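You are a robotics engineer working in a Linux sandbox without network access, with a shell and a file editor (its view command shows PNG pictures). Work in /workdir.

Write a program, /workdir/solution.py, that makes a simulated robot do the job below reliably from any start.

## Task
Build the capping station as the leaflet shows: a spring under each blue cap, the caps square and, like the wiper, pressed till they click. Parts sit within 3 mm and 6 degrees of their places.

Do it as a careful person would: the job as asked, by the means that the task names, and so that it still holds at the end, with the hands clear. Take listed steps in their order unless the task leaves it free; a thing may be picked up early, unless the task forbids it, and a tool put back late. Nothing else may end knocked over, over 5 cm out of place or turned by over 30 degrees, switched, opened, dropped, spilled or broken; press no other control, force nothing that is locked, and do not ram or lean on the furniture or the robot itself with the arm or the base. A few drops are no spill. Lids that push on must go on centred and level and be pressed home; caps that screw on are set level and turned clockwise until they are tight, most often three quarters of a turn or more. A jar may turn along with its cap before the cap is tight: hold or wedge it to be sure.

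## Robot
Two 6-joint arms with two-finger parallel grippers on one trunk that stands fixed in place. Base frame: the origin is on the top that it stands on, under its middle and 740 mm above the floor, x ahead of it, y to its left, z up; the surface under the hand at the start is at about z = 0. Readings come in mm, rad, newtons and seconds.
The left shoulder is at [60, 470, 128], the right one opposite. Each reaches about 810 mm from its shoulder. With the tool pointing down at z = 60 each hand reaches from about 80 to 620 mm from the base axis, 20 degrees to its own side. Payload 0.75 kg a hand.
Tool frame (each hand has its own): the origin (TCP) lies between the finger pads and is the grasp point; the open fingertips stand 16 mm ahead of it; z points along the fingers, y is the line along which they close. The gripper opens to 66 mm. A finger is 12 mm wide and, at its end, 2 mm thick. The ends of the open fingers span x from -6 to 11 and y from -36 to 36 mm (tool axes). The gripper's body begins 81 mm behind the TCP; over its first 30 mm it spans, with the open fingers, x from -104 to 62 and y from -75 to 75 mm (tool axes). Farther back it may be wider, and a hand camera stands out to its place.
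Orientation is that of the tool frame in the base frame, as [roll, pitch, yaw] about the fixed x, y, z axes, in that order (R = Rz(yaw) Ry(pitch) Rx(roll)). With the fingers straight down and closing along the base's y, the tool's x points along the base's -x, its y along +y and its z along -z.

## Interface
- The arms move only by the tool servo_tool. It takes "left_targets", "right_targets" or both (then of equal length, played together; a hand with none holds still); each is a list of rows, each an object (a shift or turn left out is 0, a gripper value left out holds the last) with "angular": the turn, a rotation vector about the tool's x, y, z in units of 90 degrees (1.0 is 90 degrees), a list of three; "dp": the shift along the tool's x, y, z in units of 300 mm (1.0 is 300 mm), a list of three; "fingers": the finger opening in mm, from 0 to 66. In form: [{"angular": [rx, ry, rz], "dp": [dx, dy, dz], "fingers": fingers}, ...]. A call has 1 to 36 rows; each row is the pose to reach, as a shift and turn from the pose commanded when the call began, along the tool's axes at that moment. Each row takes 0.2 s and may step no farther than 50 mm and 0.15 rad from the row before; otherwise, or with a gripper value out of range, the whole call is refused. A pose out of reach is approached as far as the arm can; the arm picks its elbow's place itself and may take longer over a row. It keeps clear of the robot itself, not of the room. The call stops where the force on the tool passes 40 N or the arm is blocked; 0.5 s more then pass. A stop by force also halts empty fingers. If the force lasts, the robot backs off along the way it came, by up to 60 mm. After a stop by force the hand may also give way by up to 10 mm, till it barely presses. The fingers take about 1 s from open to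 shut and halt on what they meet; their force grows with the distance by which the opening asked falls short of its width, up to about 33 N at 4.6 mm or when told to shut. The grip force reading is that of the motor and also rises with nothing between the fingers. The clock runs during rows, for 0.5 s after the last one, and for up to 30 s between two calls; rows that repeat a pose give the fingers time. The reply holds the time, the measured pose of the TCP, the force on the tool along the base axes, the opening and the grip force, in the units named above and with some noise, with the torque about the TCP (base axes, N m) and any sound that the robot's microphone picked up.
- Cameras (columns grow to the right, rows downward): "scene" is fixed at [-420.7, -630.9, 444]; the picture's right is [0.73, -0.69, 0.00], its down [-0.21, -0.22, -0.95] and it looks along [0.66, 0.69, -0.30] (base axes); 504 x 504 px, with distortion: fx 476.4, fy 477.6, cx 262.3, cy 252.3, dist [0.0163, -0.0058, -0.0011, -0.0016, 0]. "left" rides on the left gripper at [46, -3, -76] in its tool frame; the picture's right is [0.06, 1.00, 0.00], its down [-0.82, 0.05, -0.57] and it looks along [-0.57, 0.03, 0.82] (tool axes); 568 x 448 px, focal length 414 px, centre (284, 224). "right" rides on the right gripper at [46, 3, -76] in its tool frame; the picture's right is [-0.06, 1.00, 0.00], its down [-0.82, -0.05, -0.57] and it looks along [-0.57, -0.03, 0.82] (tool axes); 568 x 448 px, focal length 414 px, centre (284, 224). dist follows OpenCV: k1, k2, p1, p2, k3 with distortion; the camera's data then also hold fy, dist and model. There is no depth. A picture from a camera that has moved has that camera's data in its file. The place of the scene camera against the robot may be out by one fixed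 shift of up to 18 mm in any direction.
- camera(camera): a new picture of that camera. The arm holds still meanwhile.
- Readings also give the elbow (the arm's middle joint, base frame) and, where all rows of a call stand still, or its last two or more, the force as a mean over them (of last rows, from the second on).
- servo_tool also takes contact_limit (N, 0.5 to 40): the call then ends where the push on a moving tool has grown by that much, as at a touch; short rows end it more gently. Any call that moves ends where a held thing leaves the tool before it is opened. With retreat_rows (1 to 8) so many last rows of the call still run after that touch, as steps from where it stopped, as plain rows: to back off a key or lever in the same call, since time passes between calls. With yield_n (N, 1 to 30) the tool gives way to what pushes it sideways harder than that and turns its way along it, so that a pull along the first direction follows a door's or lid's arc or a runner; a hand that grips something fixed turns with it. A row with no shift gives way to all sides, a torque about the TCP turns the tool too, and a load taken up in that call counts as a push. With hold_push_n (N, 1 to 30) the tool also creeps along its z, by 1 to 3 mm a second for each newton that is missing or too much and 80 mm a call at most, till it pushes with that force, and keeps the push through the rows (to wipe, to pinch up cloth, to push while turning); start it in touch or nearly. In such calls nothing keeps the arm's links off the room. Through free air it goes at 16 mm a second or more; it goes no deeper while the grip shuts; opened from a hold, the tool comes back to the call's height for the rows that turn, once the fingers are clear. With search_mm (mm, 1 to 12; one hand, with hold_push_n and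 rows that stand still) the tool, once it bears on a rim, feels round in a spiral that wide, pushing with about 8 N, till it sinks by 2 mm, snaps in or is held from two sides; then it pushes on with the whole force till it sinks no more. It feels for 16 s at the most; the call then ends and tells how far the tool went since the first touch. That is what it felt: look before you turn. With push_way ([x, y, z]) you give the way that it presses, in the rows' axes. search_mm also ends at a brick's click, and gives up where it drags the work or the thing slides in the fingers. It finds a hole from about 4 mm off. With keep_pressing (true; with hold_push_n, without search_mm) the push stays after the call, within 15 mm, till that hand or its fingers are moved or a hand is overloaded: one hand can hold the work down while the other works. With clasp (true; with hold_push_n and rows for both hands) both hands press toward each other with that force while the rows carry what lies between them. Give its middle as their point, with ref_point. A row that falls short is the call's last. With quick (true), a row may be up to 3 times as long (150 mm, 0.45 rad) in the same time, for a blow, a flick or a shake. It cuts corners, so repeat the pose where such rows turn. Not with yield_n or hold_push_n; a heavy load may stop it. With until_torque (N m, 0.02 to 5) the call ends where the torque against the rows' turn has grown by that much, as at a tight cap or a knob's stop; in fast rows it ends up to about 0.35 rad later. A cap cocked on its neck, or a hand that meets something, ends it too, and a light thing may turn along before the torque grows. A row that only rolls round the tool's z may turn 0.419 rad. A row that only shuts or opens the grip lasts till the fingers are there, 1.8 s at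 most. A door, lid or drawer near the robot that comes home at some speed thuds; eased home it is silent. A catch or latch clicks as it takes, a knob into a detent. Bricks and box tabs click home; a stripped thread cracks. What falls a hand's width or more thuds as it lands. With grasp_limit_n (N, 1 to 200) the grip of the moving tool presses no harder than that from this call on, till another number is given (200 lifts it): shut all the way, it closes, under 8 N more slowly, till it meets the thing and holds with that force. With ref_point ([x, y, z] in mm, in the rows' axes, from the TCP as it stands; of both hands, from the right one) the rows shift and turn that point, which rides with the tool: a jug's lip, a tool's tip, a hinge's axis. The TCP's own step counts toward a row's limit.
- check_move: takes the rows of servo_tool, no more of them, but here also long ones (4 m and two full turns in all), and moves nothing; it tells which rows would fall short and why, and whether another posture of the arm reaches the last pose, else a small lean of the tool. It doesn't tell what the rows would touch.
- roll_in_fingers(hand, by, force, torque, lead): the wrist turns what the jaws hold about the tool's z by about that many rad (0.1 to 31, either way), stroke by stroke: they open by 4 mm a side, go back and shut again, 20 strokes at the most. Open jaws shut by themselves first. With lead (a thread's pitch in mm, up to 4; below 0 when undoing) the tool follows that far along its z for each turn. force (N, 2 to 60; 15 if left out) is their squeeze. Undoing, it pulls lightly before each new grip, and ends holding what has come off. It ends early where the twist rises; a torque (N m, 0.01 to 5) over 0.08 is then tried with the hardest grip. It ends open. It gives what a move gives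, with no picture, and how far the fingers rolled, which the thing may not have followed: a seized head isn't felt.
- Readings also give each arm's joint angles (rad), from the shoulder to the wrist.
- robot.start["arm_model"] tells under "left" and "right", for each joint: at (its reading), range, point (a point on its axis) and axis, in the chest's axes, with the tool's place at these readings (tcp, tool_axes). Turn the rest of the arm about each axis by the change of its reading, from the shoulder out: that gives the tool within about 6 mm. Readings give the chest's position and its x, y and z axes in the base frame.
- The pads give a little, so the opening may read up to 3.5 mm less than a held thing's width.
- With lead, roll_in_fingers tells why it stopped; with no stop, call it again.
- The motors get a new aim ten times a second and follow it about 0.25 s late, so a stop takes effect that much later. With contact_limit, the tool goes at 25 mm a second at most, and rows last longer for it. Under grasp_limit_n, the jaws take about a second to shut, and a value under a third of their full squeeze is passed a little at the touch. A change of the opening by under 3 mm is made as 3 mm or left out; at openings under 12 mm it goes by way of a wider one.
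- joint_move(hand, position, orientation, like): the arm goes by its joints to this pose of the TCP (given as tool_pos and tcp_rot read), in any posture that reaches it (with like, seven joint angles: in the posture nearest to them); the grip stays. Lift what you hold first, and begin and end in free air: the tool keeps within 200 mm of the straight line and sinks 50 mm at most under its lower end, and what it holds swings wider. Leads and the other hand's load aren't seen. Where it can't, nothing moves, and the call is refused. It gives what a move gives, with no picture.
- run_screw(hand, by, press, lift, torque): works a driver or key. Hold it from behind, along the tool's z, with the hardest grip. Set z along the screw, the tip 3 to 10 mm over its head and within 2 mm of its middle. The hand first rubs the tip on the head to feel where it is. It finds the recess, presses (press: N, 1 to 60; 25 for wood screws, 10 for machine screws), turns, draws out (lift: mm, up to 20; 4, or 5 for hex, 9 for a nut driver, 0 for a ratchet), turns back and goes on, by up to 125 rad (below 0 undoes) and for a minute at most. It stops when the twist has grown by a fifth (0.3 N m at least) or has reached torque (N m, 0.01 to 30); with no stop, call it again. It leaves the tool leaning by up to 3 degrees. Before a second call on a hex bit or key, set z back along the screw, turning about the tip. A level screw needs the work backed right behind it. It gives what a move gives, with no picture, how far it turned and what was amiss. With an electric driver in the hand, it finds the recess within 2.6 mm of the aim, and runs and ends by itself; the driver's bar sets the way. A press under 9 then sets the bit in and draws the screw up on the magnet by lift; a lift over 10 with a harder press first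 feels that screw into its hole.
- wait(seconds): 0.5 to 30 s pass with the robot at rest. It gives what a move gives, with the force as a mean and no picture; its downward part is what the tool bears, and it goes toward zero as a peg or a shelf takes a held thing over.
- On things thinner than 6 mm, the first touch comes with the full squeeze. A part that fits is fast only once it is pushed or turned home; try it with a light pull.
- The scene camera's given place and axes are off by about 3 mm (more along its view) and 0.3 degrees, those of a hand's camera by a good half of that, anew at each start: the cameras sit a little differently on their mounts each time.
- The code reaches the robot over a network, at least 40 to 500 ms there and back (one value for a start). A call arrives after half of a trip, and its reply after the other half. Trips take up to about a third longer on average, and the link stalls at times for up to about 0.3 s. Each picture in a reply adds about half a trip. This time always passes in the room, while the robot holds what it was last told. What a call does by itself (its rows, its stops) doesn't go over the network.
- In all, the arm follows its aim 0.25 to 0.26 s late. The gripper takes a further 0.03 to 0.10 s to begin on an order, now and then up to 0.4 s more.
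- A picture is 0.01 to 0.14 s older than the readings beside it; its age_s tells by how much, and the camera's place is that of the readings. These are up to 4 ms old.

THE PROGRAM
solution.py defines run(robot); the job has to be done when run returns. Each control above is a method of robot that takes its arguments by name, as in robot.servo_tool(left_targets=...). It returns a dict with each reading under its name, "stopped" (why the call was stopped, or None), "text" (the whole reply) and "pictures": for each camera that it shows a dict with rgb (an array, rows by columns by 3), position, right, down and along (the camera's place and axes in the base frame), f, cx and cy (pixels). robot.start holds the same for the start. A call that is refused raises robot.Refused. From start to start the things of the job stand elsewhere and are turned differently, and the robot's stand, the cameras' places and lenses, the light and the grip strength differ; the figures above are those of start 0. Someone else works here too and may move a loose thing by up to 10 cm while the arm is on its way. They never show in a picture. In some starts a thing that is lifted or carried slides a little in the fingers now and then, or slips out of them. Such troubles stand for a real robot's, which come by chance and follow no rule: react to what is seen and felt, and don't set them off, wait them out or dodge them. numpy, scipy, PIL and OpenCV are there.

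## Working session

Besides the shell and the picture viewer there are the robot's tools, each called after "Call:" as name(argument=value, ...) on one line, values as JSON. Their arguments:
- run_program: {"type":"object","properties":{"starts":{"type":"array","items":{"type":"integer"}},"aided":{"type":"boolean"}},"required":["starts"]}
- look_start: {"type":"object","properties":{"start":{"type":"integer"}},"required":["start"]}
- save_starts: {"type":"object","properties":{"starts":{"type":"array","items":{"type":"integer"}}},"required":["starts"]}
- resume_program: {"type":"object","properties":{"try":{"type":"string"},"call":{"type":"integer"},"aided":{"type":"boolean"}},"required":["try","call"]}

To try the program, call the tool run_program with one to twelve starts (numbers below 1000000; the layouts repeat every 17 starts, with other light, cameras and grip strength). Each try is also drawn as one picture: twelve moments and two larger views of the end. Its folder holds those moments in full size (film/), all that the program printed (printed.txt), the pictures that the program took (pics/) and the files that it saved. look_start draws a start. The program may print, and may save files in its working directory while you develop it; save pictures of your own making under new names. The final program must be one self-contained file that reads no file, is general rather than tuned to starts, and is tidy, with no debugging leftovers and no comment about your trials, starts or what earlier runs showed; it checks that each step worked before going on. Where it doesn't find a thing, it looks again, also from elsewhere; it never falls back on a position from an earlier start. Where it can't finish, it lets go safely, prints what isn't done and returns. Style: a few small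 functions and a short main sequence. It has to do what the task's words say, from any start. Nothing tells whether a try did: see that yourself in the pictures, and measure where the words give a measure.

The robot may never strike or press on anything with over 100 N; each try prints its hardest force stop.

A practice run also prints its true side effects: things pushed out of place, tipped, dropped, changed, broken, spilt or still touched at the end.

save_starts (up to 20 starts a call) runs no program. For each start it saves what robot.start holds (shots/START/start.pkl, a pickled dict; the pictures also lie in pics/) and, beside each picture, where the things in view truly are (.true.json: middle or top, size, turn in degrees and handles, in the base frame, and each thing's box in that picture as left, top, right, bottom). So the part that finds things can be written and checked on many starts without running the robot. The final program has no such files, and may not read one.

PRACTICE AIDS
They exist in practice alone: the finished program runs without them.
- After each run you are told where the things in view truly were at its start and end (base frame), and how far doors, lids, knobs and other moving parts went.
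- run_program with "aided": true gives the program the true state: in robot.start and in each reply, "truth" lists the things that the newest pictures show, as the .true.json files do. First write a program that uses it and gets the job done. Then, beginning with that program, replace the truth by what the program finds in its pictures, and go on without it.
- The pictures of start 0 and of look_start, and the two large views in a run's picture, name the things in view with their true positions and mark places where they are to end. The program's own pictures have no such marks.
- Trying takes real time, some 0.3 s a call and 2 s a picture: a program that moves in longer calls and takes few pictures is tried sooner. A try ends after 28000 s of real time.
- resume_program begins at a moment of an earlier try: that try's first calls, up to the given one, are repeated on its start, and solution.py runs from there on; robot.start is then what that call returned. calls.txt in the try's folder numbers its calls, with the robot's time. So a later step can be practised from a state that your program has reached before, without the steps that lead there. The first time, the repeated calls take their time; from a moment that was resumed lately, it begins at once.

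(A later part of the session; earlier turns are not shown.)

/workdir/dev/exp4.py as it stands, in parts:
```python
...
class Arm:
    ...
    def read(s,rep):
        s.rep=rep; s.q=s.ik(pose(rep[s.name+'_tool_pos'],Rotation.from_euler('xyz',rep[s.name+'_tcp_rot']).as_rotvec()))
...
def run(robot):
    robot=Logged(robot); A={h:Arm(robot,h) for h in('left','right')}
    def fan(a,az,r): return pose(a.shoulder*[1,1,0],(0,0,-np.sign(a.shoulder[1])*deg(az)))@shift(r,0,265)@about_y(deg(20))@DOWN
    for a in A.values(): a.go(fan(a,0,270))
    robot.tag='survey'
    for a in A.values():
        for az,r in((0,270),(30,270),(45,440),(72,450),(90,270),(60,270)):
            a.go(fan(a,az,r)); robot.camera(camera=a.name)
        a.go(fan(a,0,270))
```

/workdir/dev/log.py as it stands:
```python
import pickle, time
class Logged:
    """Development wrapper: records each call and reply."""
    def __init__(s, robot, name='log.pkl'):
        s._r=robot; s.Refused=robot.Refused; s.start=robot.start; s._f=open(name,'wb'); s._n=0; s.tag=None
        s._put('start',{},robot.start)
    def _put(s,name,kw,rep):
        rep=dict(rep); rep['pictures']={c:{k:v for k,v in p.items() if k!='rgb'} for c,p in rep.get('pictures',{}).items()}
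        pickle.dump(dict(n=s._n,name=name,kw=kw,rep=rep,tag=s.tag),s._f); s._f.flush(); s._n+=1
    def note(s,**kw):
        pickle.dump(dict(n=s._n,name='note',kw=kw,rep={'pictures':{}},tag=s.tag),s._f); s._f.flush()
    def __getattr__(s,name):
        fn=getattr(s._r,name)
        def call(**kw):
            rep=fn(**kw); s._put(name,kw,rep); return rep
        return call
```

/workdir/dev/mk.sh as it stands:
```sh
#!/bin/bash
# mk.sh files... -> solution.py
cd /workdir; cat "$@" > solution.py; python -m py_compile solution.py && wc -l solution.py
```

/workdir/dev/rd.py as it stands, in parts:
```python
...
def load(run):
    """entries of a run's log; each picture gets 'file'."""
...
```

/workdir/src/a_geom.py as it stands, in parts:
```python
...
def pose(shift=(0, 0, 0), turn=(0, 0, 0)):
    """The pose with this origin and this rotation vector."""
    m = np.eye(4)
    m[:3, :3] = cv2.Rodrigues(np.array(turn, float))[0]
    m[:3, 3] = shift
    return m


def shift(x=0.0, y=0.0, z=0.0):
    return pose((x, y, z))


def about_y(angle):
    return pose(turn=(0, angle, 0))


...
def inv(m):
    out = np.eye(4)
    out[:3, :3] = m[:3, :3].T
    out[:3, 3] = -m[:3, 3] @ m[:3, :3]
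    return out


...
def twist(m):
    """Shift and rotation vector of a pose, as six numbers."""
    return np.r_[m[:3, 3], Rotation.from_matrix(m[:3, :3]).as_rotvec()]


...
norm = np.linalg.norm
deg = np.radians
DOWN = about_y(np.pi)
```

Call:
run_program(starts=[0,1,2,3,4,5,6,7,8,9,10,11], aided=true)

```text
start 0: the program crashed; ended at 16 s after 8 calls; force stops 0; side effects: none; picture: runs/007_start0/film.png
truly, at the start (base frame, mm): lift gear middle [144.0, -7.0, 11.0], turned -115.0 degrees; waste ink pad middle [435.0, 43.0, 17.0], turned -146.0 degrees; spittoon funnel middle [127.0, 322.0, 15.0], turned 64.0 degrees; cap sled middle [84.0, 102.0, 17.0], turned -99.0 degrees; cap spring middle [264.0, 204.0, 8.0], turned 101.0 degrees; cap spring middle [255.0, -128.0, 8.0], turned -20.0 degrees; cap spring middle [423.0, -57.0, 8.0], turned 28.0 degrees; cap spring middle [365.0, -93.0, 8.0], turned 170.0 degrees; nozzle wiper middle [342.0, 280.0, 16.0], turned 140.0 degrees; nozzle cap middle [288.0, -259.0, 9.0], turned 89.0 degrees; nozzle cap middle [427.0, -114.0, 9.0], turned 60.0 degrees; nozzle cap middle [507.0, -270.0, 9.0], turned 34.0 degrees; nozzle cap middle [222.0, -195.0, 9.0], turned -78.0 degrees; peg strip middle [375.0, -255.0, 8.0], turned -90.0 degrees; station leaflet middle [619.0, 59.0, 133.0], turned -87.0 degrees
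truly, at the end (base frame, mm): lift gear middle [144.0, -7.0, 11.0], turned -115.0 degrees; waste ink pad middle [435.0, 43.0, 17.0], turned -146.0 degrees; spittoon funnel middle [127.0, 322.0, 15.0], turned 64.0 degrees; cap sled middle [84.0, 102.0, 17.0], turned -99.0 degrees; cap spring middle [264.0, 204.0, 8.0], turned 101.0 degrees; cap spring middle [255.0, -128.0, 8.0], turned -20.0 degrees; cap spring middle [423.0, -57.0, 8.0], turned 28.0 degrees; cap spring middle [365.0, -93.0, 8.0], turned 170.0 degrees; nozzle wiper middle [342.0, 280.0, 16.0], turned 140.0 degrees; nozzle cap middle [288.0, -259.0, 9.0], turned 89.0 degrees; nozzle cap middle [427.0, -114.0, 9.0], turned 60.0 degrees; nozzle cap middle [222.0, -195.0, 9.0], turned -78.0 degrees; peg strip middle [375.0, -255.0, 8.0], turned -90.0 degrees; station leaflet middle [619.0, 59.0, 133.0], turned -87.0 degrees
left [330. 470. 265.] [ 0.015  0.009  0.007 -0.018 -0.009  0.011] None False
right [ 330. -470.  265.] [-0.001 -0.004 -0.002  0.006 -0.005 -0.002] None False
left [330. 470. 265.] [ 0.015  0.008  0.009 -0.018 -0.01   0.011] None False
left [294. 335. 265.] [ 0.021 -0.002  0.012 -0.015 -0.009  0.014] None False
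left [371. 159. 265.] [ 0.132 -0.382  0.58  -0.011 -0.207  0.005] None True
solution.py:87: RuntimeWarning: invalid value encountered in arccos
  a=np.arctan2(r,w[2])-np.arccos((L*L+d*d-FORE**2)/(2*L*d)); b=np.arctan2(r-L*np.sin(a),w[2]-L*np.cos(a)); q1=a-np.arctan2(ELBOW_SET,UPPER)
  r = _umath_linalg.det(a, signature=signature)
Traceback (most recent call last):
  File "solution.py", line 105, in run
    a.go(fan(a,az,r)); robot.camera(camera=a.name)
    ~~~~^^^^^^^^^^^^^
  File "solution.py", line 95, in go
    E=inv(s.fk(s.aim)); rows=[twist(E@s.fk(p)) for p in path[i:i+36]]
                              ~~~~~^^^^^^^^^^^
  File "solution.py", line 49, in twist
    return np.r_[m[:3, 3], Rotation.from_matrix(m[:3, :3]).as_rotvec()]
                           ~~~~~~~~~~~~~~~~~~~~^^^^^^^^^^^
  File "scipy/spatial/transform/_rotation.pyx", line 1159, in scipy.spatial.transform._rotation.Rotation.from_matrix
numpy.linalg.LinAlgError: SVD did not converge

start 1: the program crashed; ended at 15 s after 8 calls; force stops 0; side effects: none; picture: runs/007_start1/film.png
truly, at the start (base frame, mm): lift gear middle [414.0, -32.0, 11.0], turned 115.0 degrees; waste ink pad middle [105.0, 26.0, 17.0], turned 138.0 degrees; spittoon funnel middle [398.0, 265.0, 15.0], turned 72.0 degrees; cap sled middle [211.0, 279.0, 17.0], turned -176.0 degrees; cap spring middle [341.0, 54.0, 14.0], turned -75.0 degrees; cap spring middle [96.0, -182.0, 8.0], turned 66.0 degrees; cap spring middle [164.0, -101.0, 8.0], turned -95.0 degrees; nozzle wiper middle [436.0, 411.0, 16.0], turned 81.0 degrees; nozzle cap middle [42.0, -260.0, 9.0], turned 116.0 degrees; nozzle cap middle [459.0, 143.0, 9.0], turned -58.0 degrees; nozzle cap middle [320.0, -164.0, 9.0], turned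 -41.0 degrees; peg strip middle [375.0, -255.0, 8.0], turned -90.0 degrees; station leaflet middle [614.0, -77.0, 133.0], turned -91.0 degrees
truly, at the end (base frame, mm): lift gear middle [414.0, -32.0, 11.0], turned 115.0 degrees; waste ink pad middle [105.0, 26.0, 17.0], turned 138.0 degrees; spittoon funnel middle [398.0, 265.0, 15.0], turned 72.0 degrees; cap sled middle [211.0, 279.0, 17.0], turned -176.0 degrees; cap spring middle [341.0, 54.0, 14.0], turned -75.0 degrees; cap spring middle [96.0, -182.0, 8.0], turned 66.0 degrees; cap spring middle [164.0, -101.0, 8.0], turned -95.0 degrees; nozzle wiper middle [436.0, 411.0, 16.0], turned 81.0 degrees; nozzle cap middle [236.0, -278.0, 9.0], turned 61.0 degrees; nozzle cap middle [42.0, -260.0, 9.0], turned 116.0 degrees; nozzle cap middle [459.0, 143.0, 9.0], turned -58.0 degrees; nozzle cap middle [320.0, -164.0, 9.0], turned -41.0 degrees; peg strip middle [375.0, -255.0, 8.0], turned -90.0 degrees
left [330. 470. 265.] [ 0.006  0.012 -0.002 -0.014 -0.006  0.002] None False
right [ 330. -470.  265.] [-0.003  0.01  -0.002  0.009 -0.007  0.003] None False
left [330. 470. 265.] [ 0.008  0.009  0.003 -0.013 -0.007  0.004] None False
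left [294. 335. 265.] [ 0.01  -0.     0.004 -0.01  -0.008  0.001] None False
left [371. 159. 265.] [ 0.133 -0.382  0.577 -0.007 -0.209  0.005] None True
solution.py:87: RuntimeWarning: invalid value encountered in arccos
  a=np.arctan2(r,w[2])-np.arccos((L*L+d*d-FORE**2)/(2*L*d)); b=np.arctan2(r-L*np.sin(a),w[2]-L*np.cos(a)); q1=a-np.arctan2(ELBOW_SET,UPPER)
  r = _umath_linalg.det(a, signature=signature)
Traceback (most recent call last):
  File "solution.py", line 105, in run
    a.go(fan(a,az,r)); robot.camera(camera=a.name)
    ~~~~^^^^^^^^^^^^^
  File "solution.py", line 95, in go
    E=inv(s.fk(s.aim)); rows=[twist(E@s.fk(p)) for p in path[i:i+36]]
                              ~~~~~^^^^^^^^^^^
  File "solution.py", line 49, in twist
    return np.r_[m[:3, 3], Rotation.from_matrix(m[:3, :3]).as_rotvec()]
                           ~~~~~~~~~~~~~~~~~~~~^^^^^^^^^^^
  File "scipy/spatial/transform/_rotation.pyx", line 1159, in scipy.spatial.transform._rotation.Rotation.from_matrix
numpy.linalg.LinAlgError: SVD did not converge

start 2: the program crashed; ended at 18 s after 8 calls; force stops 0; side effects: none; picture: runs/007_start2/film.png
truly, at the start (base frame, mm): lift gear middle [433.0, -60.0, 11.0], turned 149.0 degrees; waste ink pad middle [337.0, 447.0, 17.0], turned 144.0 degrees; spittoon funnel middle [240.0, 224.0, 15.0], turned 106.0 degrees; cap sled middle [359.0, 242.0, 17.0], turned 68.0 degrees; cap spring middle [159.0, -126.0, 8.0], turned -139.0 degrees; cap spring middle [308.0, 32.0, 18.0], turned -138.0 degrees; cap spring middle [93.0, -62.0, 8.0], turned 109.0 degrees; cap spring middle [475.0, -304.0, 8.0], turned 129.0 degrees; nozzle wiper middle [235.0, 436.0, 16.0], turned -95.0 degrees; nozzle cap middle [290.0,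 -382.0, 9.0], turned 157.0 degrees; nozzle cap middle [378.0, -130.0, 9.0], turned 125.0 degrees; nozzle cap middle [425.0, -190.0, 9.0], turned -154.0 degrees; nozzle cap middle [524.0, -202.0, 9.0], turned 165.0 degrees; station leaflet middle [626.0, 57.0, 133.0], turned -88.0 degrees; peg strip middle [375.0, -255.0, 8.0], turned -90.0 degrees
truly, at the end (base frame, mm): lift gear middle [433.0, -60.0, 11.0], turned 149.0 degrees; waste ink pad middle [337.0, 447.0, 17.0], turned 144.0 degrees; spittoon funnel middle [240.0, 224.0, 15.0], turned 106.0 degrees; cap sled middle [359.0, 242.0, 17.0], turned 68.0 degrees; cap spring middle [159.0, -126.0, 8.0], turned -139.0 degrees; cap spring middle [308.0, 32.0, 18.0], turned -138.0 degrees; cap spring middle [93.0, -62.0, 8.0], turned 109.0 degrees; cap spring middle [475.0, -304.0, 8.0], turned 129.0 degrees; nozzle wiper middle [235.0, 436.0, 16.0], turned -95.0 degrees; nozzle cap middle [290.0, -382.0, 9.0], turned 157.0 degrees; nozzle cap middle [378.0, -130.0, 9.0], turned 125.0 degrees; nozzle cap middle [425.0, -190.0, 9.0], turned -154.0 degrees; nozzle cap middle [524.0, -202.0, 9.0], turned 165.0 degrees; peg strip middle [375.0, -255.0, 8.0], turned -90.0 degrees; station leaflet middle [626.0, 57.0, 133.0], turned -88.0 degrees
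left [330. 470. 265.] [ 0.01   0.009  0.005 -0.013 -0.015  0.014] None False
right [ 330. -470.  265.] [-0.007  0.015 -0.008  0.012 -0.003 -0.008] None False
left [330. 470. 265.] [ 0.012  0.006  0.009 -0.014 -0.013  0.016] None False
left [294. 335. 265.] [ 0.015  0.004  0.008 -0.011 -0.006  0.012] None False
left [371. 159. 265.] [ 0.131 -0.383  0.579 -0.006 -0.208  0.006] None True
solution.py:87: RuntimeWarning: invalid value encountered in arccos
  a=np.arctan2(r,w[2])-np.arccos((L*L+d*d-FORE**2)/(2*L*d)); b=np.arctan2(r-L*np.sin(a),w[2]-L*np.cos(a)); q1=a-np.arctan2(ELBOW_SET,UPPER)
  r = _umath_linalg.det(a, signature=signature)
Traceback (most recent call last):
  File "solution.py", line 105, in run
    a.go(fan(a,az,r)); robot.camera(camera=a.name)
    ~~~~^^^^^^^^^^^^^
  File "solution.py", line 95, in go
    E=inv(s.fk(s.aim)); rows=[twist(E@s.fk(p)) for p in path[i:i+36]]
                              ~~~~~^^^^^^^^^^^
  File "solution.py", line 49, in twist
    return np.r_[m[:3, 3], Rotation.from_matrix(m[:3, :3]).as_rotvec()]
                           ~~~~~~~~~~~~~~~~~~~~^^^^^^^^^^^
  File "scipy/spatial/transform/_rotation.pyx", line 1159, in scipy.spatial.transform._rotation.Rotation.from_matrix
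numpy.linalg.LinAlgError: SVD did not converge

start 3: the program crashed; ended at 16 s after 8 calls; force stops 0; side effects: none; picture: runs/007_start3/film.png
truly, at the start (base frame, mm): lift gear middle [106.0, -61.0, 11.0], turned -157.0 degrees; waste ink pad middle [28.0, 198.0, 17.0], turned -146.0 degrees; spittoon funnel middle [37.0, 99.0, 15.0], turned 123.0 degrees; cap sled middle [442.0, 358.0, 17.0], turned 97.0 degrees; cap spring middle [353.0, -102.0, 8.0], turned -159.0 degrees; cap spring middle [369.0, -16.0, 8.0], turned 97.0 degrees; cap spring middle [327.0, 110.0, 8.0], turned 93.0 degrees; nozzle wiper middle [202.0, 232.0, 16.0], turned 7.0 degrees; nozzle cap middle [142.0, -119.0, 9.0], turned -173.0 degrees; nozzle cap middle [389.0, -279.0, 9.0], turned 14.0 degrees; nozzle cap middle [337.0, 27.0, 9.0], turned 97.0 degrees; nozzle cap middle [231.0, -151.0, 9.0], turned 93.0 degrees; station leaflet middle [554.0, -16.0, 133.0], turned -85.0 degrees; peg strip middle [325.0, -255.0, 8.0], turned -90.0 degrees
truly, at the end (base frame, mm): lift gear middle [106.0, -61.0, 11.0], turned -157.0 degrees; waste ink pad middle [28.0, 198.0, 17.0], turned -146.0 degrees; spittoon funnel middle [37.0, 99.0, 15.0], turned 123.0 degrees; cap sled middle [442.0, 358.0, 17.0], turned 97.0 degrees; cap spring middle [353.0, -102.0, 8.0], turned -159.0 degrees; cap spring middle [369.0, -16.0, 8.0], turned 97.0 degrees; cap spring middle [327.0, 110.0, 8.0], turned 93.0 degrees; cap spring middle [151.0, -327.0, 8.0], turned 68.0 degrees; nozzle wiper middle [202.0, 232.0, 16.0], turned 7.0 degrees; nozzle cap middle [142.0, -119.0, 9.0], turned -173.0 degrees; nozzle cap middle [389.0, -279.0, 9.0], turned 14.0 degrees; nozzle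 cap middle [337.0, 27.0, 9.0], turned 97.0 degrees; nozzle cap middle [231.0, -151.0, 9.0], turned 93.0 degrees; peg strip middle [325.0, -255.0, 8.0], turned -90.0 degrees; station leaflet middle [554.0, -16.0, 133.0], turned -85.0 degrees
left [330. 470. 265.] [ 0.002  0.009 -0.003 -0.013 -0.006  0.   ] None False
right [ 330. -470.  265.] [-0.006  0.011 -0.002  0.013 -0.006 -0.01 ] None False
left [330. 470. 265.] [ 0.003  0.007  0.001 -0.013 -0.004  0.001] None False
left [294. 335. 265.] [ 0.005  0.008 -0.002 -0.005 -0.006 -0.003] None False
left [371. 159. 265.] [ 0.131 -0.39   0.59  -0.    -0.208 -0.   ] None True
solution.py:87: RuntimeWarning: invalid value encountered in arccos
  a=np.arctan2(r,w[2])-np.arccos((L*L+d*d-FORE**2)/(2*L*d)); b=np.arctan2(r-L*np.sin(a),w[2]-L*np.cos(a)); q1=a-np.arctan2(ELBOW_SET,UPPER)
  r = _umath_linalg.det(a, signature=signature)
Traceback (most recent call last):
  File "solution.py", line 105, in run
    a.go(fan(a,az,r)); robot.camera(camera=a.name)
    ~~~~^^^^^^^^^^^^^
  File "solution.py", line 95, in go
    E=inv(s.fk(s.aim)); rows=[twist(E@s.fk(p)) for p in path[i:i+36]]
                              ~~~~~^^^^^^^^^^^
  File "solution.py", line 49, in twist
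    return np.r_[m[:3, 3], Rotation.from_matrix(m[:3, :3]).as_rotvec()]
                           ~~~~~~~~~~~~~~~~~~~~^^^^^^^^^^^
  File "scipy/spatial/transform/_rotation.pyx", line 1159, in scipy.spatial.transform._rotation.Rotation.from_matrix
numpy.linalg.LinAlgError: SVD did not converge

start 4: the program crashed; ended at 17 s after 8 calls; force stops 0; side effects: none; picture: runs/007_start4/film.png
truly, at the start (base frame, mm): lift gear middle [265.0, -149.0, 11.0], turned -72.0 degrees; waste ink pad middle [440.0, 111.0, 17.0], turned 161.0 degrees; spittoon funnel middle [178.0, 331.0, 15.0], turned -172.0 degrees; cap sled middle [429.0, 315.0, 17.0], turned -144.0 degrees; cap spring middle [481.0, -70.0, 8.0], turned -162.0 degrees; cap spring middle [205.0, -131.0, 8.0], turned 93.0 degrees; cap spring middle [291.0, -280.0, 8.0], turned 11.0 degrees; cap spring middle [482.0, -185.0, 8.0], turned 165.0 degrees; nozzle wiper middle [363.0, 206.0, 16.0], turned -61.0 degrees; nozzle cap middle [441.0, -260.0, 9.0], turned 151.0 degrees; nozzle cap middle [355.0, -427.0, 9.0], turned 40.0 degrees; nozzle cap middle [318.0, -335.0, 9.0], turned -18.0 degrees; peg strip middle [375.0, -255.0, 8.0], turned -90.0 degrees; station leaflet middle [615.0, 0.0, 133.0], turned -92.0 degrees
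truly, at the end (base frame, mm): lift gear middle [265.0, -149.0, 11.0], turned -72.0 degrees; waste ink pad middle [440.0, 111.0, 17.0], turned 161.0 degrees; spittoon funnel middle [178.0, 331.0, 15.0], turned -172.0 degrees; cap sled middle [429.0, 315.0, 17.0], turned -144.0 degrees; cap spring middle [481.0, -70.0, 8.0], turned -162.0 degrees; cap spring middle [205.0, -131.0, 8.0], turned 93.0 degrees; cap spring middle [291.0, -280.0, 8.0], turned 11.0 degrees; cap spring middle [482.0, -185.0, 8.0], turned 165.0 degrees; nozzle wiper middle [363.0, 206.0, 16.0], turned -61.0 degrees; nozzle cap middle [50.0, -75.0, 9.0], turned -90.0 degrees; nozzle cap middle [441.0, -260.0, 9.0], turned 151.0 degrees; nozzle cap middle [355.0, -427.0, 9.0], turned 40.0 degrees; nozzle cap middle [318.0, -335.0, 9.0], turned -18.0 degrees; peg strip middle [375.0, -255.0, 8.0], turned -90.0 degrees; station leaflet middle [615.0, 0.0, 133.0], turned -92.0 degrees
left [330. 470. 265.] [ 0.008  0.006  0.007 -0.017 -0.011  0.013] None False
right [ 330. -470.  265.] [ 0.003  0.011 -0.007  0.004 -0.006  0.003] None False
left [330. 470. 265.] [ 0.012  0.005  0.009 -0.018 -0.007  0.014] None False
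left [294. 335. 265.] [ 0.007 -0.004  0.017 -0.015 -0.009  0.007] None False
left [371. 159. 265.] [ 0.131 -0.386  0.583 -0.011 -0.204  0.   ] None True
solution.py:87: RuntimeWarning: invalid value encountered in arccos
  a=np.arctan2(r,w[2])-np.arccos((L*L+d*d-FORE**2)/(2*L*d)); b=np.arctan2(r-L*np.sin(a),w[2]-L*np.cos(a)); q1=a-np.arctan2(ELBOW_SET,UPPER)
  r = _umath_linalg.det(a, signature=signature)
Traceback (most recent call last):
  File "solution.py", line 105, in run
    a.go(fan(a,az,r)); robot.camera(camera=a.name)
    ~~~~^^^^^^^^^^^^^
  File "solution.py", line 95, in go
    E=inv(s.fk(s.aim)); rows=[twist(E@s.fk(p)) for p in path[i:i+36]]
                              ~~~~~^^^^^^^^^^^
  File "solution.py", line 49, in twist
    return np.r_[m[:3, 3], Rotation.from_matrix(m[:3, :3]).as_rotvec()]
                           ~~~~~~~~~~~~~~~~~~~~^^^^^^^^^^^
  File "scipy/spatial/transform/_rotation.pyx", line 1159, in scipy.spatial.transform._rotation.Rotation.from_matrix
numpy.linalg.LinAlgError: SVD did not converge

start 5: the program crashed; ended at 16 s after 8 calls; force stops 0; side effects: none; picture: runs/007_start5/film.png
truly, at the start (base frame, mm): lift gear middle [190.0, -238.0, 11.0], turned 53.0 degrees; waste ink pad middle [254.0, 335.0, 17.0], turned 121.0 degrees; spittoon funnel middle [264.0, 508.0, 15.0], turned 169.0 degrees; cap sled middle [356.0, 405.0, 17.0], turned -92.0 degrees; cap spring middle [237.0, -89.0, 8.0], turned 58.0 degrees; cap spring middle [213.0, 91.0, 18.0], turned -144.0 degrees; cap spring middle [60.0, -244.0, 8.0], turned -124.0 degrees; cap spring middle [77.0, -349.0, 8.0], turned -162.0 degrees; nozzle wiper middle [318.0, 214.0, 16.0], turned -174.0 degrees; nozzle cap middle [282.0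, 95.0, 9.0], turned 125.0 degrees; nozzle cap middle [413.0, -170.0, 9.0], turned 171.0 degrees; nozzle cap middle [351.0, -18.0, 9.0], turned -1.0 degrees; nozzle cap middle [414.0, -234.0, 9.0], turned 71.0 degrees; peg strip middle [275.0, -205.0, 8.0], turned -90.0 degrees; station leaflet middle [535.0, 147.0, 133.0], turned -90.0 degrees
truly, at the end (base frame, mm): lift gear middle [190.0, -238.0, 11.0], turned 53.0 degrees; waste ink pad middle [254.0, 335.0, 17.0], turned 121.0 degrees; spittoon funnel middle [264.0, 508.0, 15.0], turned 169.0 degrees; cap sled middle [356.0, 405.0, 17.0], turned -92.0 degrees; cap spring middle [237.0, -89.0, 8.0], turned 58.0 degrees; cap spring middle [213.0, 91.0, 18.0], turned -144.0 degrees; cap spring middle [60.0, -244.0, 8.0], turned -124.0 degrees; cap spring middle [77.0, -349.0, 8.0], turned -162.0 degrees; nozzle wiper middle [318.0, 214.0, 16.0], turned -174.0 degrees; nozzle cap middle [282.0, 95.0, 9.0], turned 125.0 degrees; nozzle cap middle [413.0, -170.0, 9.0], turned 171.0 degrees; nozzle cap middle [351.0, -18.0, 9.0], turned -1.0 degrees; nozzle cap middle [414.0, -234.0, 9.0], turned 71.0 degrees; station leaflet middle [535.0, 147.0, 133.0], turned -90.0 degrees; peg strip middle [275.0, -205.0, 8.0], turned -90.0 degrees
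left [330. 470. 265.] [ 0.009  0.004  0.003 -0.017 -0.011  0.006] None False
right [ 330. -470.  265.] [-0.005  0.01  -0.003  0.012 -0.007 -0.002] None False
left [330. 470. 265.] [ 0.01   0.003  0.004 -0.016 -0.005  0.006] None False
left [294. 335. 265.] [ 0.011 -0.008  0.014 -0.013 -0.01   0.009] None False
left [371. 159. 265.] [ 0.13  -0.378  0.573 -0.005 -0.2    0.003] None True
solution.py:87: RuntimeWarning: invalid value encountered in arccos
  a=np.arctan2(r,w[2])-np.arccos((L*L+d*d-FORE**2)/(2*L*d)); b=np.arctan2(r-L*np.sin(a),w[2]-L*np.cos(a)); q1=a-np.arctan2(ELBOW_SET,UPPER)
  r = _umath_linalg.det(a, signature=signature)
Traceback (most recent call last):
  File "solution.py", line 105, in run
    a.go(fan(a,az,r)); robot.camera(camera=a.name)
    ~~~~^^^^^^^^^^^^^
  File "solution.py", line 95, in go
    E=inv(s.fk(s.aim)); rows=[twist(E@s.fk(p)) for p in path[i:i+36]]
                              ~~~~~^^^^^^^^^^^
  File "solution.py", line 49, in twist
    return np.r_[m[:3, 3], Rotation.from_matrix(m[:3, :3]).as_rotvec()]
                           ~~~~~~~~~~~~~~~~~~~~^^^^^^^^^^^
  File "scipy/spatial/transform/_rotation.pyx", line 1159, in scipy.spatial.transform._rotation.Rotation.from_matrix
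numpy.linalg.LinAlgError: SVD did not converge

start 6: the program crashed; ended at 15 s after 8 calls; force stops 0; side effects: none; picture: runs/007_start6/film.png
truly, at the start (base frame, mm): lift gear middle [415.0, -85.0, 11.0], turned 157.0 degrees; waste ink pad middle [413.0, 62.0, 17.0], turned 133.0 degrees; spittoon funnel middle [93.0, 63.0, 15.0], turned -34.0 degrees; cap sled middle [377.0, 270.0, 17.0], turned 70.0 degrees; cap spring middle [487.0, -206.0, 8.0], turned 29.0 degrees; cap spring middle [217.0, -136.0, 14.0], turned 33.0 degrees; cap spring middle [395.0, -170.0, 8.0], turned 11.0 degrees; nozzle wiper middle [286.0, 185.0, 16.0], turned -40.0 degrees; nozzle cap middle [225.0, -261.0, 9.0], turned -62.0 degrees; nozzle cap middle [279.0, -306.0, 9.0], turned 101.0 degrees; nozzle cap middle [326.0, -386.0, 9.0], turned 116.0 degrees; peg strip middle [375.0, -305.0, 8.0], turned -90.0 degrees; station leaflet middle [624.0, 22.0, 133.0], turned -91.0 degrees
truly, at the end (base frame, mm): lift gear middle [415.0, -85.0, 11.0], turned 157.0 degrees; waste ink pad middle [413.0, 62.0, 17.0], turned 133.0 degrees; spittoon funnel middle [93.0, 63.0, 15.0], turned -34.0 degrees; cap sled middle [377.0, 270.0, 17.0], turned 70.0 degrees; cap spring middle [487.0, -206.0, 8.0], turned 29.0 degrees; cap spring middle [217.0, -136.0, 14.0], turned 33.0 degrees; cap spring middle [395.0, -170.0, 8.0], turned 11.0 degrees; nozzle wiper middle [286.0, 185.0, 16.0], turned -40.0 degrees; nozzle cap middle [225.0, -261.0, 9.0], turned -62.0 degrees; nozzle cap middle [279.0, -306.0, 9.0], turned 101.0 degrees; nozzle cap middle [326.0, -386.0, 9.0], turned 116.0 degrees; peg strip middle [375.0, -305.0, 8.0], turned -90.0 degrees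; station leaflet middle [624.0, 22.0, 133.0], turned -91.0 degrees
left [330. 470. 265.] [ 0.012  0.008  0.005 -0.016 -0.011  0.015] None False
right [ 330. -470.  265.] [-0.    -0.006  0.008  0.006 -0.001  0.007] None False
left [330. 470. 265.] [ 0.013  0.007  0.009 -0.018 -0.011  0.015] None False
left [294. 335. 265.] [ 0.021  0.001  0.01  -0.01  -0.002  0.018] None False
left [371. 159. 265.] [ 0.135 -0.379  0.574 -0.008 -0.2    0.006] None True
solution.py:87: RuntimeWarning: invalid value encountered in arccos
  a=np.arctan2(r,w[2])-np.arccos((L*L+d*d-FORE**2)/(2*L*d)); b=np.arctan2(r-L*np.sin(a),w[2]-L*np.cos(a)); q1=a-np.arctan2(ELBOW_SET,UPPER)
  r = _umath_linalg.det(a, signature=signature)
Traceback (most recent call last):
  File "solution.py", line 105, in run
    a.go(fan(a,az,r)); robot.camera(camera=a.name)
    ~~~~^^^^^^^^^^^^^
  File "solution.py", line 95, in go
    E=inv(s.fk(s.aim)); rows=[twist(E@s.fk(p)) for p in path[i:i+36]]
                              ~~~~~^^^^^^^^^^^
  File "solution.py", line 49, in twist
    return np.r_[m[:3, 3], Rotation.from_matrix(m[:3, :3]).as_rotvec()]
                           ~~~~~~~~~~~~~~~~~~~~^^^^^^^^^^^
  File "scipy/spatial/transform/_rotation.pyx", line 1159, in scipy.spatial.transform._rotation.Rotation.from_matrix
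numpy.linalg.LinAlgError: SVD did not converge

start 7: the program crashed; ended at 18 s after 8 calls; force stops 0; side effects: none; picture: runs/007_start7/film.png
truly, at the start (base frame, mm): lift gear middle [383.0, -100.0, 11.0], turned -87.0 degrees; waste ink pad middle [133.0, 317.0, 17.0], turned -163.0 degrees; spittoon funnel middle [79.0, 208.0, 15.0], turned -62.0 degrees; cap sled middle [503.0, 300.0, 17.0], turned -158.0 degrees; cap spring middle [207.0, 5.0, 8.0], turned -55.0 degrees; cap spring middle [353.0, -32.0, 8.0], turned 141.0 degrees; cap spring middle [310.0, -150.0, 8.0], turned -166.0 degrees; cap spring middle [171.0, -151.0, 8.0], turned -165.0 degrees; nozzle wiper middle [348.0, 303.0, 16.0], turned -47.0 degrees; nozzle cap middle [188.0, -194.0, 9.0], turned 125.0 degrees; nozzle cap middle [244.0, -347.0, 9.0], turned 87.0 degrees; nozzle cap middle [381.0, 92.0, 9.0], turned -12.0 degrees; nozzle cap middle [221.0, -287.0, 9.0], turned -154.0 degrees; station leaflet middle [540.0, -96.0, 133.0], turned -83.0 degrees; peg strip middle [375.0, -255.0, 8.0], turned -90.0 degrees
truly, at the end (base frame, mm): lift gear middle [383.0, -100.0, 11.0], turned -87.0 degrees; waste ink pad middle [133.0, 317.0, 17.0], turned -163.0 degrees; spittoon funnel middle [79.0, 208.0, 15.0], turned -62.0 degrees; cap sled middle [503.0, 300.0, 17.0], turned -158.0 degrees; cap spring middle [207.0, 5.0, 8.0], turned -55.0 degrees; cap spring middle [353.0, -32.0, 8.0], turned 141.0 degrees; cap spring middle [310.0, -150.0, 8.0], turned -166.0 degrees; cap spring middle [171.0, -151.0, 8.0], turned -165.0 degrees; nozzle wiper middle [348.0, 303.0, 16.0], turned -47.0 degrees; nozzle cap middle [188.0, -194.0, 9.0], turned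 125.0 degrees; nozzle cap middle [244.0, -347.0, 9.0], turned 87.0 degrees; nozzle cap middle [381.0, 92.0, 9.0], turned -12.0 degrees; nozzle cap middle [221.0, -287.0, 9.0], turned -154.0 degrees; peg strip middle [375.0, -255.0, 8.0], turned -90.0 degrees; station leaflet middle [540.0, -96.0, 133.0], turned -83.0 degrees
left [330. 470. 265.] [ 0.015  0.006  0.008 -0.016 -0.013  0.015] None False
right [ 330. -470.  265.] [-0.001  0.012 -0.006  0.014 -0.001  0.003] None False
left [330. 470. 265.] [ 0.016  0.003  0.013 -0.016 -0.014  0.015] None False
left [294. 335. 265.] [ 0.018 -0.005  0.019 -0.009 -0.014  0.009] None False
left [371. 159. 265.] [ 0.128 -0.376  0.57  -0.006 -0.199  0.002] None True
solution.py:87: RuntimeWarning: invalid value encountered in arccos
  a=np.arctan2(r,w[2])-np.arccos((L*L+d*d-FORE**2)/(2*L*d)); b=np.arctan2(r-L*np.sin(a),w[2]-L*np.cos(a)); q1=a-np.arctan2(ELBOW_SET,UPPER)
  r = _umath_linalg.det(a, signature=signature)
Traceback (most recent call last):
  File "solution.py", line 105, in run
    a.go(fan(a,az,r)); robot.camera(camera=a.name)
    ~~~~^^^^^^^^^^^^^
  File "solution.py", line 95, in go
    E=inv(s.fk(s.aim)); rows=[twist(E@s.fk(p)) for p in path[i:i+36]]
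                              ~~~~~^^^^^^^^^^^
  File "solution.py", line 49, in twist
    return np.r_[m[:3, 3], Rotation.from_matrix(m[:3, :3]).as_rotvec()]
                           ~~~~~~~~~~~~~~~~~~~~^^^^^^^^^^^
  File "scipy/spatial/transform/_rotation.pyx", line 1159, in scipy.spatial.transform._rotation.Rotation.from_matrix
numpy.linalg.LinAlgError: SVD did not converge

start 8: the program crashed; ended at 13 s after 8 calls; force stops 0; side effects: none; picture: runs/007_start8/film.png
truly, at the start (base frame, mm): lift gear middle [146.0, -164.0, 11.0], turned 4.0 degrees; waste ink pad middle [409.0, 185.0, 17.0], turned -13.0 degrees; spittoon funnel middle [87.0, 167.0, 15.0], turned -118.0 degrees; cap sled middle [423.0, 32.0, 17.0], turned 51.0 degrees; cap spring middle [556.0, -325.0, 8.0], turned -9.0 degrees; cap spring middle [323.0, -306.0, 8.0], turned -13.0 degrees; cap spring middle [196.0, -386.0, 8.0], turned -77.0 degrees; nozzle wiper middle [422.0, 262.0, 16.0], turned -125.0 degrees; nozzle cap middle [335.0, -448.0, 9.0], turned -91.0 degrees; nozzle cap middle [283.0, -175.0, 9.0], turned -179.0 degrees; nozzle cap middle [467.0, -133.0, 9.0], turned 153.0 degrees; nozzle cap middle [90.0, -332.0, 9.0], turned -23.0 degrees; peg strip middle [375.0, -255.0, 8.0], turned -90.0 degrees
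truly, at the end (base frame, mm): lift gear middle [146.0, -164.0, 11.0], turned 4.0 degrees; waste ink pad middle [409.0, 185.0, 17.0], turned -13.0 degrees; spittoon funnel middle [87.0, 167.0, 15.0], turned -118.0 degrees; cap sled middle [423.0, 32.0, 17.0], turned 51.0 degrees; cap spring middle [556.0, -325.0, 8.0], turned -9.0 degrees; cap spring middle [323.0, -306.0, 8.0], turned -13.0 degrees; cap spring middle [196.0, -386.0, 8.0], turned -77.0 degrees; nozzle wiper middle [422.0, 262.0, 16.0], turned -125.0 degrees; nozzle cap middle [335.0, -448.0, 9.0], turned -91.0 degrees; nozzle cap middle [283.0, -175.0, 9.0], turned -179.0 degrees; nozzle cap middle [467.0, -133.0, 9.0], turned 153.0 degrees; nozzle cap middle [90.0, -332.0, 9.0], turned -23.0 degrees; peg strip middle [375.0, -255.0, 8.0], turned -90.0 degrees; station leaflet middle [617.0, 45.0, 133.0], turned -94.0 degrees
left [330. 470. 265.] [-0.004  0.002  0.01   0.003 -0.006 -0.001] None False
right [ 330. -470.  265.] [ 0.001 -0.009  0.003  0.007 -0.006  0.004] None False
left [330. 470. 265.] [-0.004  0.003  0.007  0.003 -0.002 -0.001] None False
left [294. 335. 265.] [ 0.004 -0.003  0.008  0.004  0.     0.001] None False
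left [371. 159. 265.] [ 0.125 -0.38   0.584  0.01  -0.204 -0.002] None True
solution.py:87: RuntimeWarning: invalid value encountered in arccos
  a=np.arctan2(r,w[2])-np.arccos((L*L+d*d-FORE**2)/(2*L*d)); b=np.arctan2(r-L*np.sin(a),w[2]-L*np.cos(a)); q1=a-np.arctan2(ELBOW_SET,UPPER)
  r = _umath_linalg.det(a, signature=signature)
Traceback (most recent call last):
  File "solution.py", line 105, in run
    a.go(fan(a,az,r)); robot.camera(camera=a.name)
    ~~~~^^^^^^^^^^^^^
  File "solution.py", line 95, in go
    E=inv(s.fk(s.aim)); rows=[twist(E@s.fk(p)) for p in path[i:i+36]]
                              ~~~~~^^^^^^^^^^^
  File "solution.py", line 49, in twist
    return np.r_[m[:3, 3], Rotation.from_matrix(m[:3, :3]).as_rotvec()]
                           ~~~~~~~~~~~~~~~~~~~~^^^^^^^^^^^
  File "scipy/spatial/transform/_rotation.pyx", line 1159, in scipy.spatial.transform._rotation.Rotation.from_matrix
numpy.linalg.LinAlgError: SVD did not converge

start 9: the program crashed; ended at 16 s after 8 calls; force stops 0; side effects: none; picture: runs/007_start9/film.png
truly, at the start (base frame, mm): lift gear middle [410.0, -247.0, 11.0], turned 73.0 degrees; waste ink pad middle [371.0, 19.0, 17.0], turned -28.0 degrees; spittoon funnel middle [386.0, 118.0, 15.0], turned -107.0 degrees; cap sled middle [315.0, 404.0, 17.0], turned 60.0 degrees; cap spring middle [341.0, -162.0, 8.0], turned -66.0 degrees; cap spring middle [389.0, -55.0, 8.0], turned 69.0 degrees; cap spring middle [136.0, -97.0, 8.0], turned 99.0 degrees; nozzle wiper middle [294.0, 265.0, 16.0], turned -53.0 degrees; nozzle cap middle [187.0, -244.0, 9.0], turned -174.0 degrees; nozzle cap middle [250.0, -274.0, 9.0], turned -79.0 degrees; nozzle cap middle [148.0, -289.0, 9.0], turned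 25.0 degrees; nozzle cap middle [436.0, -91.0, 9.0], turned -131.0 degrees; station leaflet middle [578.0, -53.0, 133.0], turned -92.0 degrees; peg strip middle [325.0, -305.0, 8.0], turned -90.0 degrees
truly, at the end (base frame, mm): waste ink pad middle [371.0, 19.0, 17.0], turned -28.0 degrees; spittoon funnel middle [386.0, 118.0, 15.0], turned -107.0 degrees; cap sled middle [315.0, 404.0, 17.0], turned 60.0 degrees; cap spring middle [341.0, -162.0, 8.0], turned -66.0 degrees; cap spring middle [389.0, -55.0, 8.0], turned 69.0 degrees; cap spring middle [136.0, -97.0, 8.0], turned 99.0 degrees; nozzle wiper middle [294.0, 265.0, 16.0], turned -53.0 degrees; nozzle cap middle [187.0, -244.0, 9.0], turned -174.0 degrees; nozzle cap middle [250.0, -274.0, 9.0], turned -79.0 degrees; nozzle cap middle [148.0, -289.0, 9.0], turned 25.0 degrees; nozzle cap middle [436.0, -91.0, 9.0], turned -131.0 degrees; peg strip middle [325.0, -305.0, 8.0], turned -90.0 degrees; station leaflet middle [578.0, -53.0, 133.0], turned -92.0 degrees
left [330. 470. 265.] [ 0.011  0.011  0.001 -0.016 -0.009  0.005] None False
right [ 330. -470.  265.] [-0.009  0.015 -0.01   0.011 -0.003 -0.01 ] None False
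left [330. 470. 265.] [ 0.011  0.009  0.004 -0.017 -0.008  0.005] None False
left [294. 335. 265.] [ 0.014 -0.002  0.006 -0.009 -0.009  0.015] None False
left [371. 159. 265.] [ 0.128 -0.381  0.576 -0.006 -0.204  0.005] None True
solution.py:87: RuntimeWarning: invalid value encountered in arccos
  a=np.arctan2(r,w[2])-np.arccos((L*L+d*d-FORE**2)/(2*L*d)); b=np.arctan2(r-L*np.sin(a),w[2]-L*np.cos(a)); q1=a-np.arctan2(ELBOW_SET,UPPER)
  r = _umath_linalg.det(a, signature=signature)
Traceback (most recent call last):
  File "solution.py", line 105, in run
    a.go(fan(a,az,r)); robot.camera(camera=a.name)
    ~~~~^^^^^^^^^^^^^
  File "solution.py", line 95, in go
    E=inv(s.fk(s.aim)); rows=[twist(E@s.fk(p)) for p in path[i:i+36]]
                              ~~~~~^^^^^^^^^^^
  File "solution.py", line 49, in twist
    return np.r_[m[:3, 3], Rotation.from_matrix(m[:3, :3]).as_rotvec()]
                           ~~~~~~~~~~~~~~~~~~~~^^^^^^^^^^^
  File "scipy/spatial/transform/_rotation.pyx", line 1159, in scipy.spatial.transform._rotation.Rotation.from_matrix
numpy.linalg.LinAlgError: SVD did not converge

start 10: the program crashed; ended at 15 s after 8 calls; force stops 0; side effects: none; picture: runs/007_start10/film.png
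truly, at the start (base frame, mm): waste ink pad middle [333.0, 298.0, 17.0], turned -82.0 degrees; spittoon funnel middle [107.0, 293.0, 15.0], turned 109.0 degrees; cap sled middle [423.0, 401.0, 17.0], turned 143.0 degrees; cap spring middle [387.0, 43.0, 8.0], turned 64.0 degrees; cap spring middle [273.0, -229.0, 8.0], turned 65.0 degrees; cap spring middle [401.0, -265.0, 6.0], turned -141.0 degrees; nozzle wiper middle [443.0, 34.0, 16.0], turned -172.0 degrees; nozzle cap middle [317.0, -381.0, 9.0], turned -83.0 degrees; nozzle cap middle [231.0, -101.0, 9.0], turned -29.0 degrees; nozzle cap middle [402.0, 131.0, 9.0], turned 75.0 degrees; nozzle cap middle [218.0, -297.0, 9.0], turned -85.0 degrees; peg strip middle [394.0, -209.0, 8.0], turned -55.0 degrees; station leaflet middle [603.0, 99.0, 133.0], turned -86.0 degrees
truly, at the end (base frame, mm): waste ink pad middle [333.0, 298.0, 17.0], turned -82.0 degrees; spittoon funnel middle [107.0, 293.0, 15.0], turned 109.0 degrees; cap sled middle [423.0, 401.0, 17.0], turned 143.0 degrees; cap spring middle [387.0, 43.0, 8.0], turned 64.0 degrees; cap spring middle [273.0, -229.0, 8.0], turned 65.0 degrees; cap spring middle [401.0, -265.0, 6.0], turned -141.0 degrees; cap spring middle [99.0, -36.0, 8.0], turned -168.0 degrees; nozzle wiper middle [443.0, 34.0, 16.0], turned -172.0 degrees; nozzle cap middle [317.0, -381.0, 9.0], turned -83.0 degrees; nozzle cap middle [231.0, -101.0, 9.0], turned -29.0 degrees; nozzle cap middle [402.0, 131.0, 9.0], turned 75.0 degrees; nozzle cap middle [218.0, -297.0, 9.0], turned -85.0 degrees; station leaflet middle [603.0, 99.0, 133.0], turned -86.0 degrees; peg strip middle [394.0, -209.0, 8.0], turned -55.0 degrees
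left [330. 470. 265.] [ 0.007  0.01   0.001 -0.012 -0.006  0.007] None False
right [ 330. -470.  265.] [-0.004 -0.005 -0.006  0.01  -0.004  0.001] None False
left [330. 470. 265.] [ 0.011  0.009  0.003 -0.013 -0.004  0.01 ] None False
left [294. 335. 265.] [ 0.009 -0.002  0.003 -0.01  -0.004  0.001] None False
left [371. 159. 265.] [ 0.133 -0.384  0.582 -0.008 -0.209  0.001] None True
solution.py:87: RuntimeWarning: invalid value encountered in arccos
  a=np.arctan2(r,w[2])-np.arccos((L*L+d*d-FORE**2)/(2*L*d)); b=np.arctan2(r-L*np.sin(a),w[2]-L*np.cos(a)); q1=a-np.arctan2(ELBOW_SET,UPPER)
  r = _umath_linalg.det(a, signature=signature)
Traceback (most recent call last):
  File "solution.py", line 105, in run
    a.go(fan(a,az,r)); robot.camera(camera=a.name)
    ~~~~^^^^^^^^^^^^^
  File "solution.py", line 95, in go
    E=inv(s.fk(s.aim)); rows=[twist(E@s.fk(p)) for p in path[i:i+36]]
                              ~~~~~^^^^^^^^^^^
  File "solution.py", line 49, in twist
    return np.r_[m[:3, 3], Rotation.from_matrix(m[:3, :3]).as_rotvec()]
                           ~~~~~~~~~~~~~~~~~~~~^^^^^^^^^^^
  File "scipy/spatial/transform/_rotation.pyx", line 1159, in scipy.spatial.transform._rotation.Rotation.from_matrix
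numpy.linalg.LinAlgError: SVD did not converge

start 11: the program crashed; ended at 13 s after 8 calls; force stops 0; side effects: none; picture: runs/007_start11/film.png
truly, at the start (base frame, mm): lift gear middle [192.0, -230.0, 11.0], turned -20.0 degrees; spittoon funnel middle [408.0, 426.0, 15.0], turned 13.0 degrees; cap sled middle [389.0, 262.0, 17.0], turned -85.0 degrees; cap spring middle [382.0, 42.0, 8.0], turned -17.0 degrees; cap spring middle [320.0, -163.0, 8.0], turned 40.0 degrees; cap spring middle [427.0, -404.0, 8.0], turned -175.0 degrees; cap spring middle [286.0, -41.0, 18.0], turned -131.0 degrees; nozzle cap middle [203.0, -400.0, 9.0], turned -125.0 degrees; nozzle cap middle [288.0, -234.0, 9.0], turned -20.0 degrees; nozzle cap middle [271.0, -354.0, 9.0], turned -173.0 degrees; nozzle cap middle [246.0, -199.0, 9.0], turned -176.0 degrees; peg strip middle [375.0, -255.0, 8.0], turned -90.0 degrees
truly, at the end (base frame, mm): lift gear middle [192.0, -230.0, 11.0], turned -20.0 degrees; waste ink pad middle [212.0, 214.0, 17.0], turned 172.0 degrees; spittoon funnel middle [408.0, 426.0, 15.0], turned 13.0 degrees; cap sled middle [389.0, 262.0, 17.0], turned -85.0 degrees; cap spring middle [382.0, 42.0, 8.0], turned -17.0 degrees; cap spring middle [320.0, -163.0, 8.0], turned 40.0 degrees; cap spring middle [427.0, -404.0, 8.0], turned -175.0 degrees; cap spring middle [286.0, -41.0, 18.0], turned -131.0 degrees; nozzle wiper middle [200.0, 393.0, 16.0], turned 69.0 degrees; nozzle cap middle [203.0, -400.0, 9.0], turned -125.0 degrees; nozzle cap middle [288.0, -234.0, 9.0], turned -20.0 degrees; nozzle cap middle [271.0, -354.0, 9.0], turned -173.0 degrees; nozzle cap middle [246.0, -199.0, 9.0], turned -176.0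 degrees; peg strip middle [375.0, -255.0, 8.0], turned -90.0 degrees; station leaflet middle [578.0, 11.0, 133.0], turned -90.0 degrees
left [330. 470. 265.] [-0.004  0.003  0.009  0.    -0.003 -0.004] None False
right [ 330. -470.  265.] [-0.003 -0.001 -0.003  0.008 -0.006 -0.005] None False
left [330. 470. 265.] [-0.003  0.003  0.006  0.     0.001 -0.003] None False
left [294. 335. 265.] [-0.004 -0.003  0.009  0.005 -0.006 -0.004] None False
left [371. 159. 265.] [ 0.124 -0.38   0.586  0.011 -0.202 -0.005] None True
solution.py:87: RuntimeWarning: invalid value encountered in arccos
  a=np.arctan2(r,w[2])-np.arccos((L*L+d*d-FORE**2)/(2*L*d)); b=np.arctan2(r-L*np.sin(a),w[2]-L*np.cos(a)); q1=a-np.arctan2(ELBOW_SET,UPPER)
  r = _umath_linalg.det(a, signature=signature)
Traceback (most recent call last):
  File "solution.py", line 105, in run
    a.go(fan(a,az,r)); robot.camera(camera=a.name)
    ~~~~^^^^^^^^^^^^^
  File "solution.py", line 95, in go
    E=inv(s.fk(s.aim)); rows=[twist(E@s.fk(p)) for p in path[i:i+36]]
                              ~~~~~^^^^^^^^^^^
  File "solution.py", line 49, in twist
    return np.r_[m[:3, 3], Rotation.from_matrix(m[:3, :3]).as_rotvec()]
                           ~~~~~~~~~~~~~~~~~~~~^^^^^^^^^^^
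  File "scipy/spatial/transform/_rotation.pyx", line 1159, in scipy.spatial.transform._rotation.Rotation.from_matrix
numpy.linalg.LinAlgError: SVD did not converge
```

```bash
cd /workdir; rm -rf runs/007*; python - <<'E'
import re
s=open('dev/exp4.py').read()
s=s.replace("@shift(r,0,265)@about_y(deg(20))@DOWN","@shift(r,0,265 if r<300 else 225)@about_y(deg(20 if r<300 else 5))@DOWN").replace("(45,440),(72,450)","(45,420),(72,420)")
open('dev/exp4.py','w').write(s)
E
dev/mk.sh src/a_geom.py dev/log.py dev/exp4.py; cat > tmp/mock.py <<'E'
import sys,pickle,os; sys.path.insert(0,'/workdir'); os.chdir('/workdir/tmp')
import solution as S, numpy as np
from scipy.spatial.transform import Rotation
class M:
    Refused=Exception
    def __init__(s): s.start=pickle.load(open('/workdir/shots/0/start.pkl','rb')); s.l=dict(s.start,pictures={},stopped=None)
    def camera(s,camera): return {'pictures':{}}
    def servo_tool(s,**kw):
        for h in('left','right'):
            if h+'_targets' in kw:
                rows=kw[h+'_targets']; assert len(rows)<=36; prev=np.eye(4)
                for r in rows:
                    m=S.pose(np.array(r['dp'])*300,np.array(r['angular'])*np.pi/2); t=S.twist(S.inv(prev)@m); prev=m; assert S.norm(t[:3])<50 and S.norm(t[3:])<.15,t
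                P=S.pose(s.l[h+'_tool_pos'],Rotation.from_euler('xyz',s.l[h+'_tcp_rot']).as_rotvec())@m
                s.l[h+'_tool_pos']=list(P[:3,3]); s.l[h+'_tcp_rot']=list(Rotation.from_matrix(P[:3,:3]).as_euler('xyz'))
        return s.l
S.run(M())
E
python tmp/mock.py
```

```text
106 solution.py
left [330. 470. 265.] [-0. -0.  0. -0.  0. -0.] None False
right [ 330. -470.  265.] [ 0. -0.  0.  0.  0.  0.] None False
left [330. 470. 265.] [-0. -0.  0. -0.  0. -0.] None False
left [294. 335. 265.] [-0.  0. -0. -0.  0. -0.] None False
left [357. 173. 225.] [-0.  0. -0. -0.  0. -0.] None False
left [190.  71. 225.] [ 0.  0. -0. -0.  0. -0.] None False
left [ 60. 200. 265.] [ 0.  0. -0. -0. -0. -0.] None False
left [195. 236. 265.] [ 0.  0. -0. -0. -0. -0.] None False
left [330. 470. 265.] [ 0. -0.  0. -0. -0. -0.] None False
right [ 330. -470.  265.] [ 0. -0.  0.  0.  0.  0.] None False
right [ 294. -335.  265.] [ 0.  0. -0.  0.  0.  0.] None False
right [ 357. -173.  225.] [ 0.  0. -0.  0. -0.  0.] None False
right [190. -71. 225.] [ 0.  0. -0.  0. -0.  0.] None False
right [  60. -200.  265.] [-0.  0.  0.  0. -0.  0.] None False
right [ 195. -236.  265.] [-0.  0.  0.  0. -0.  0.] None False
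right [ 330. -470.  265.] [-0. -0.  0.  0. -0.  0.] None False
```

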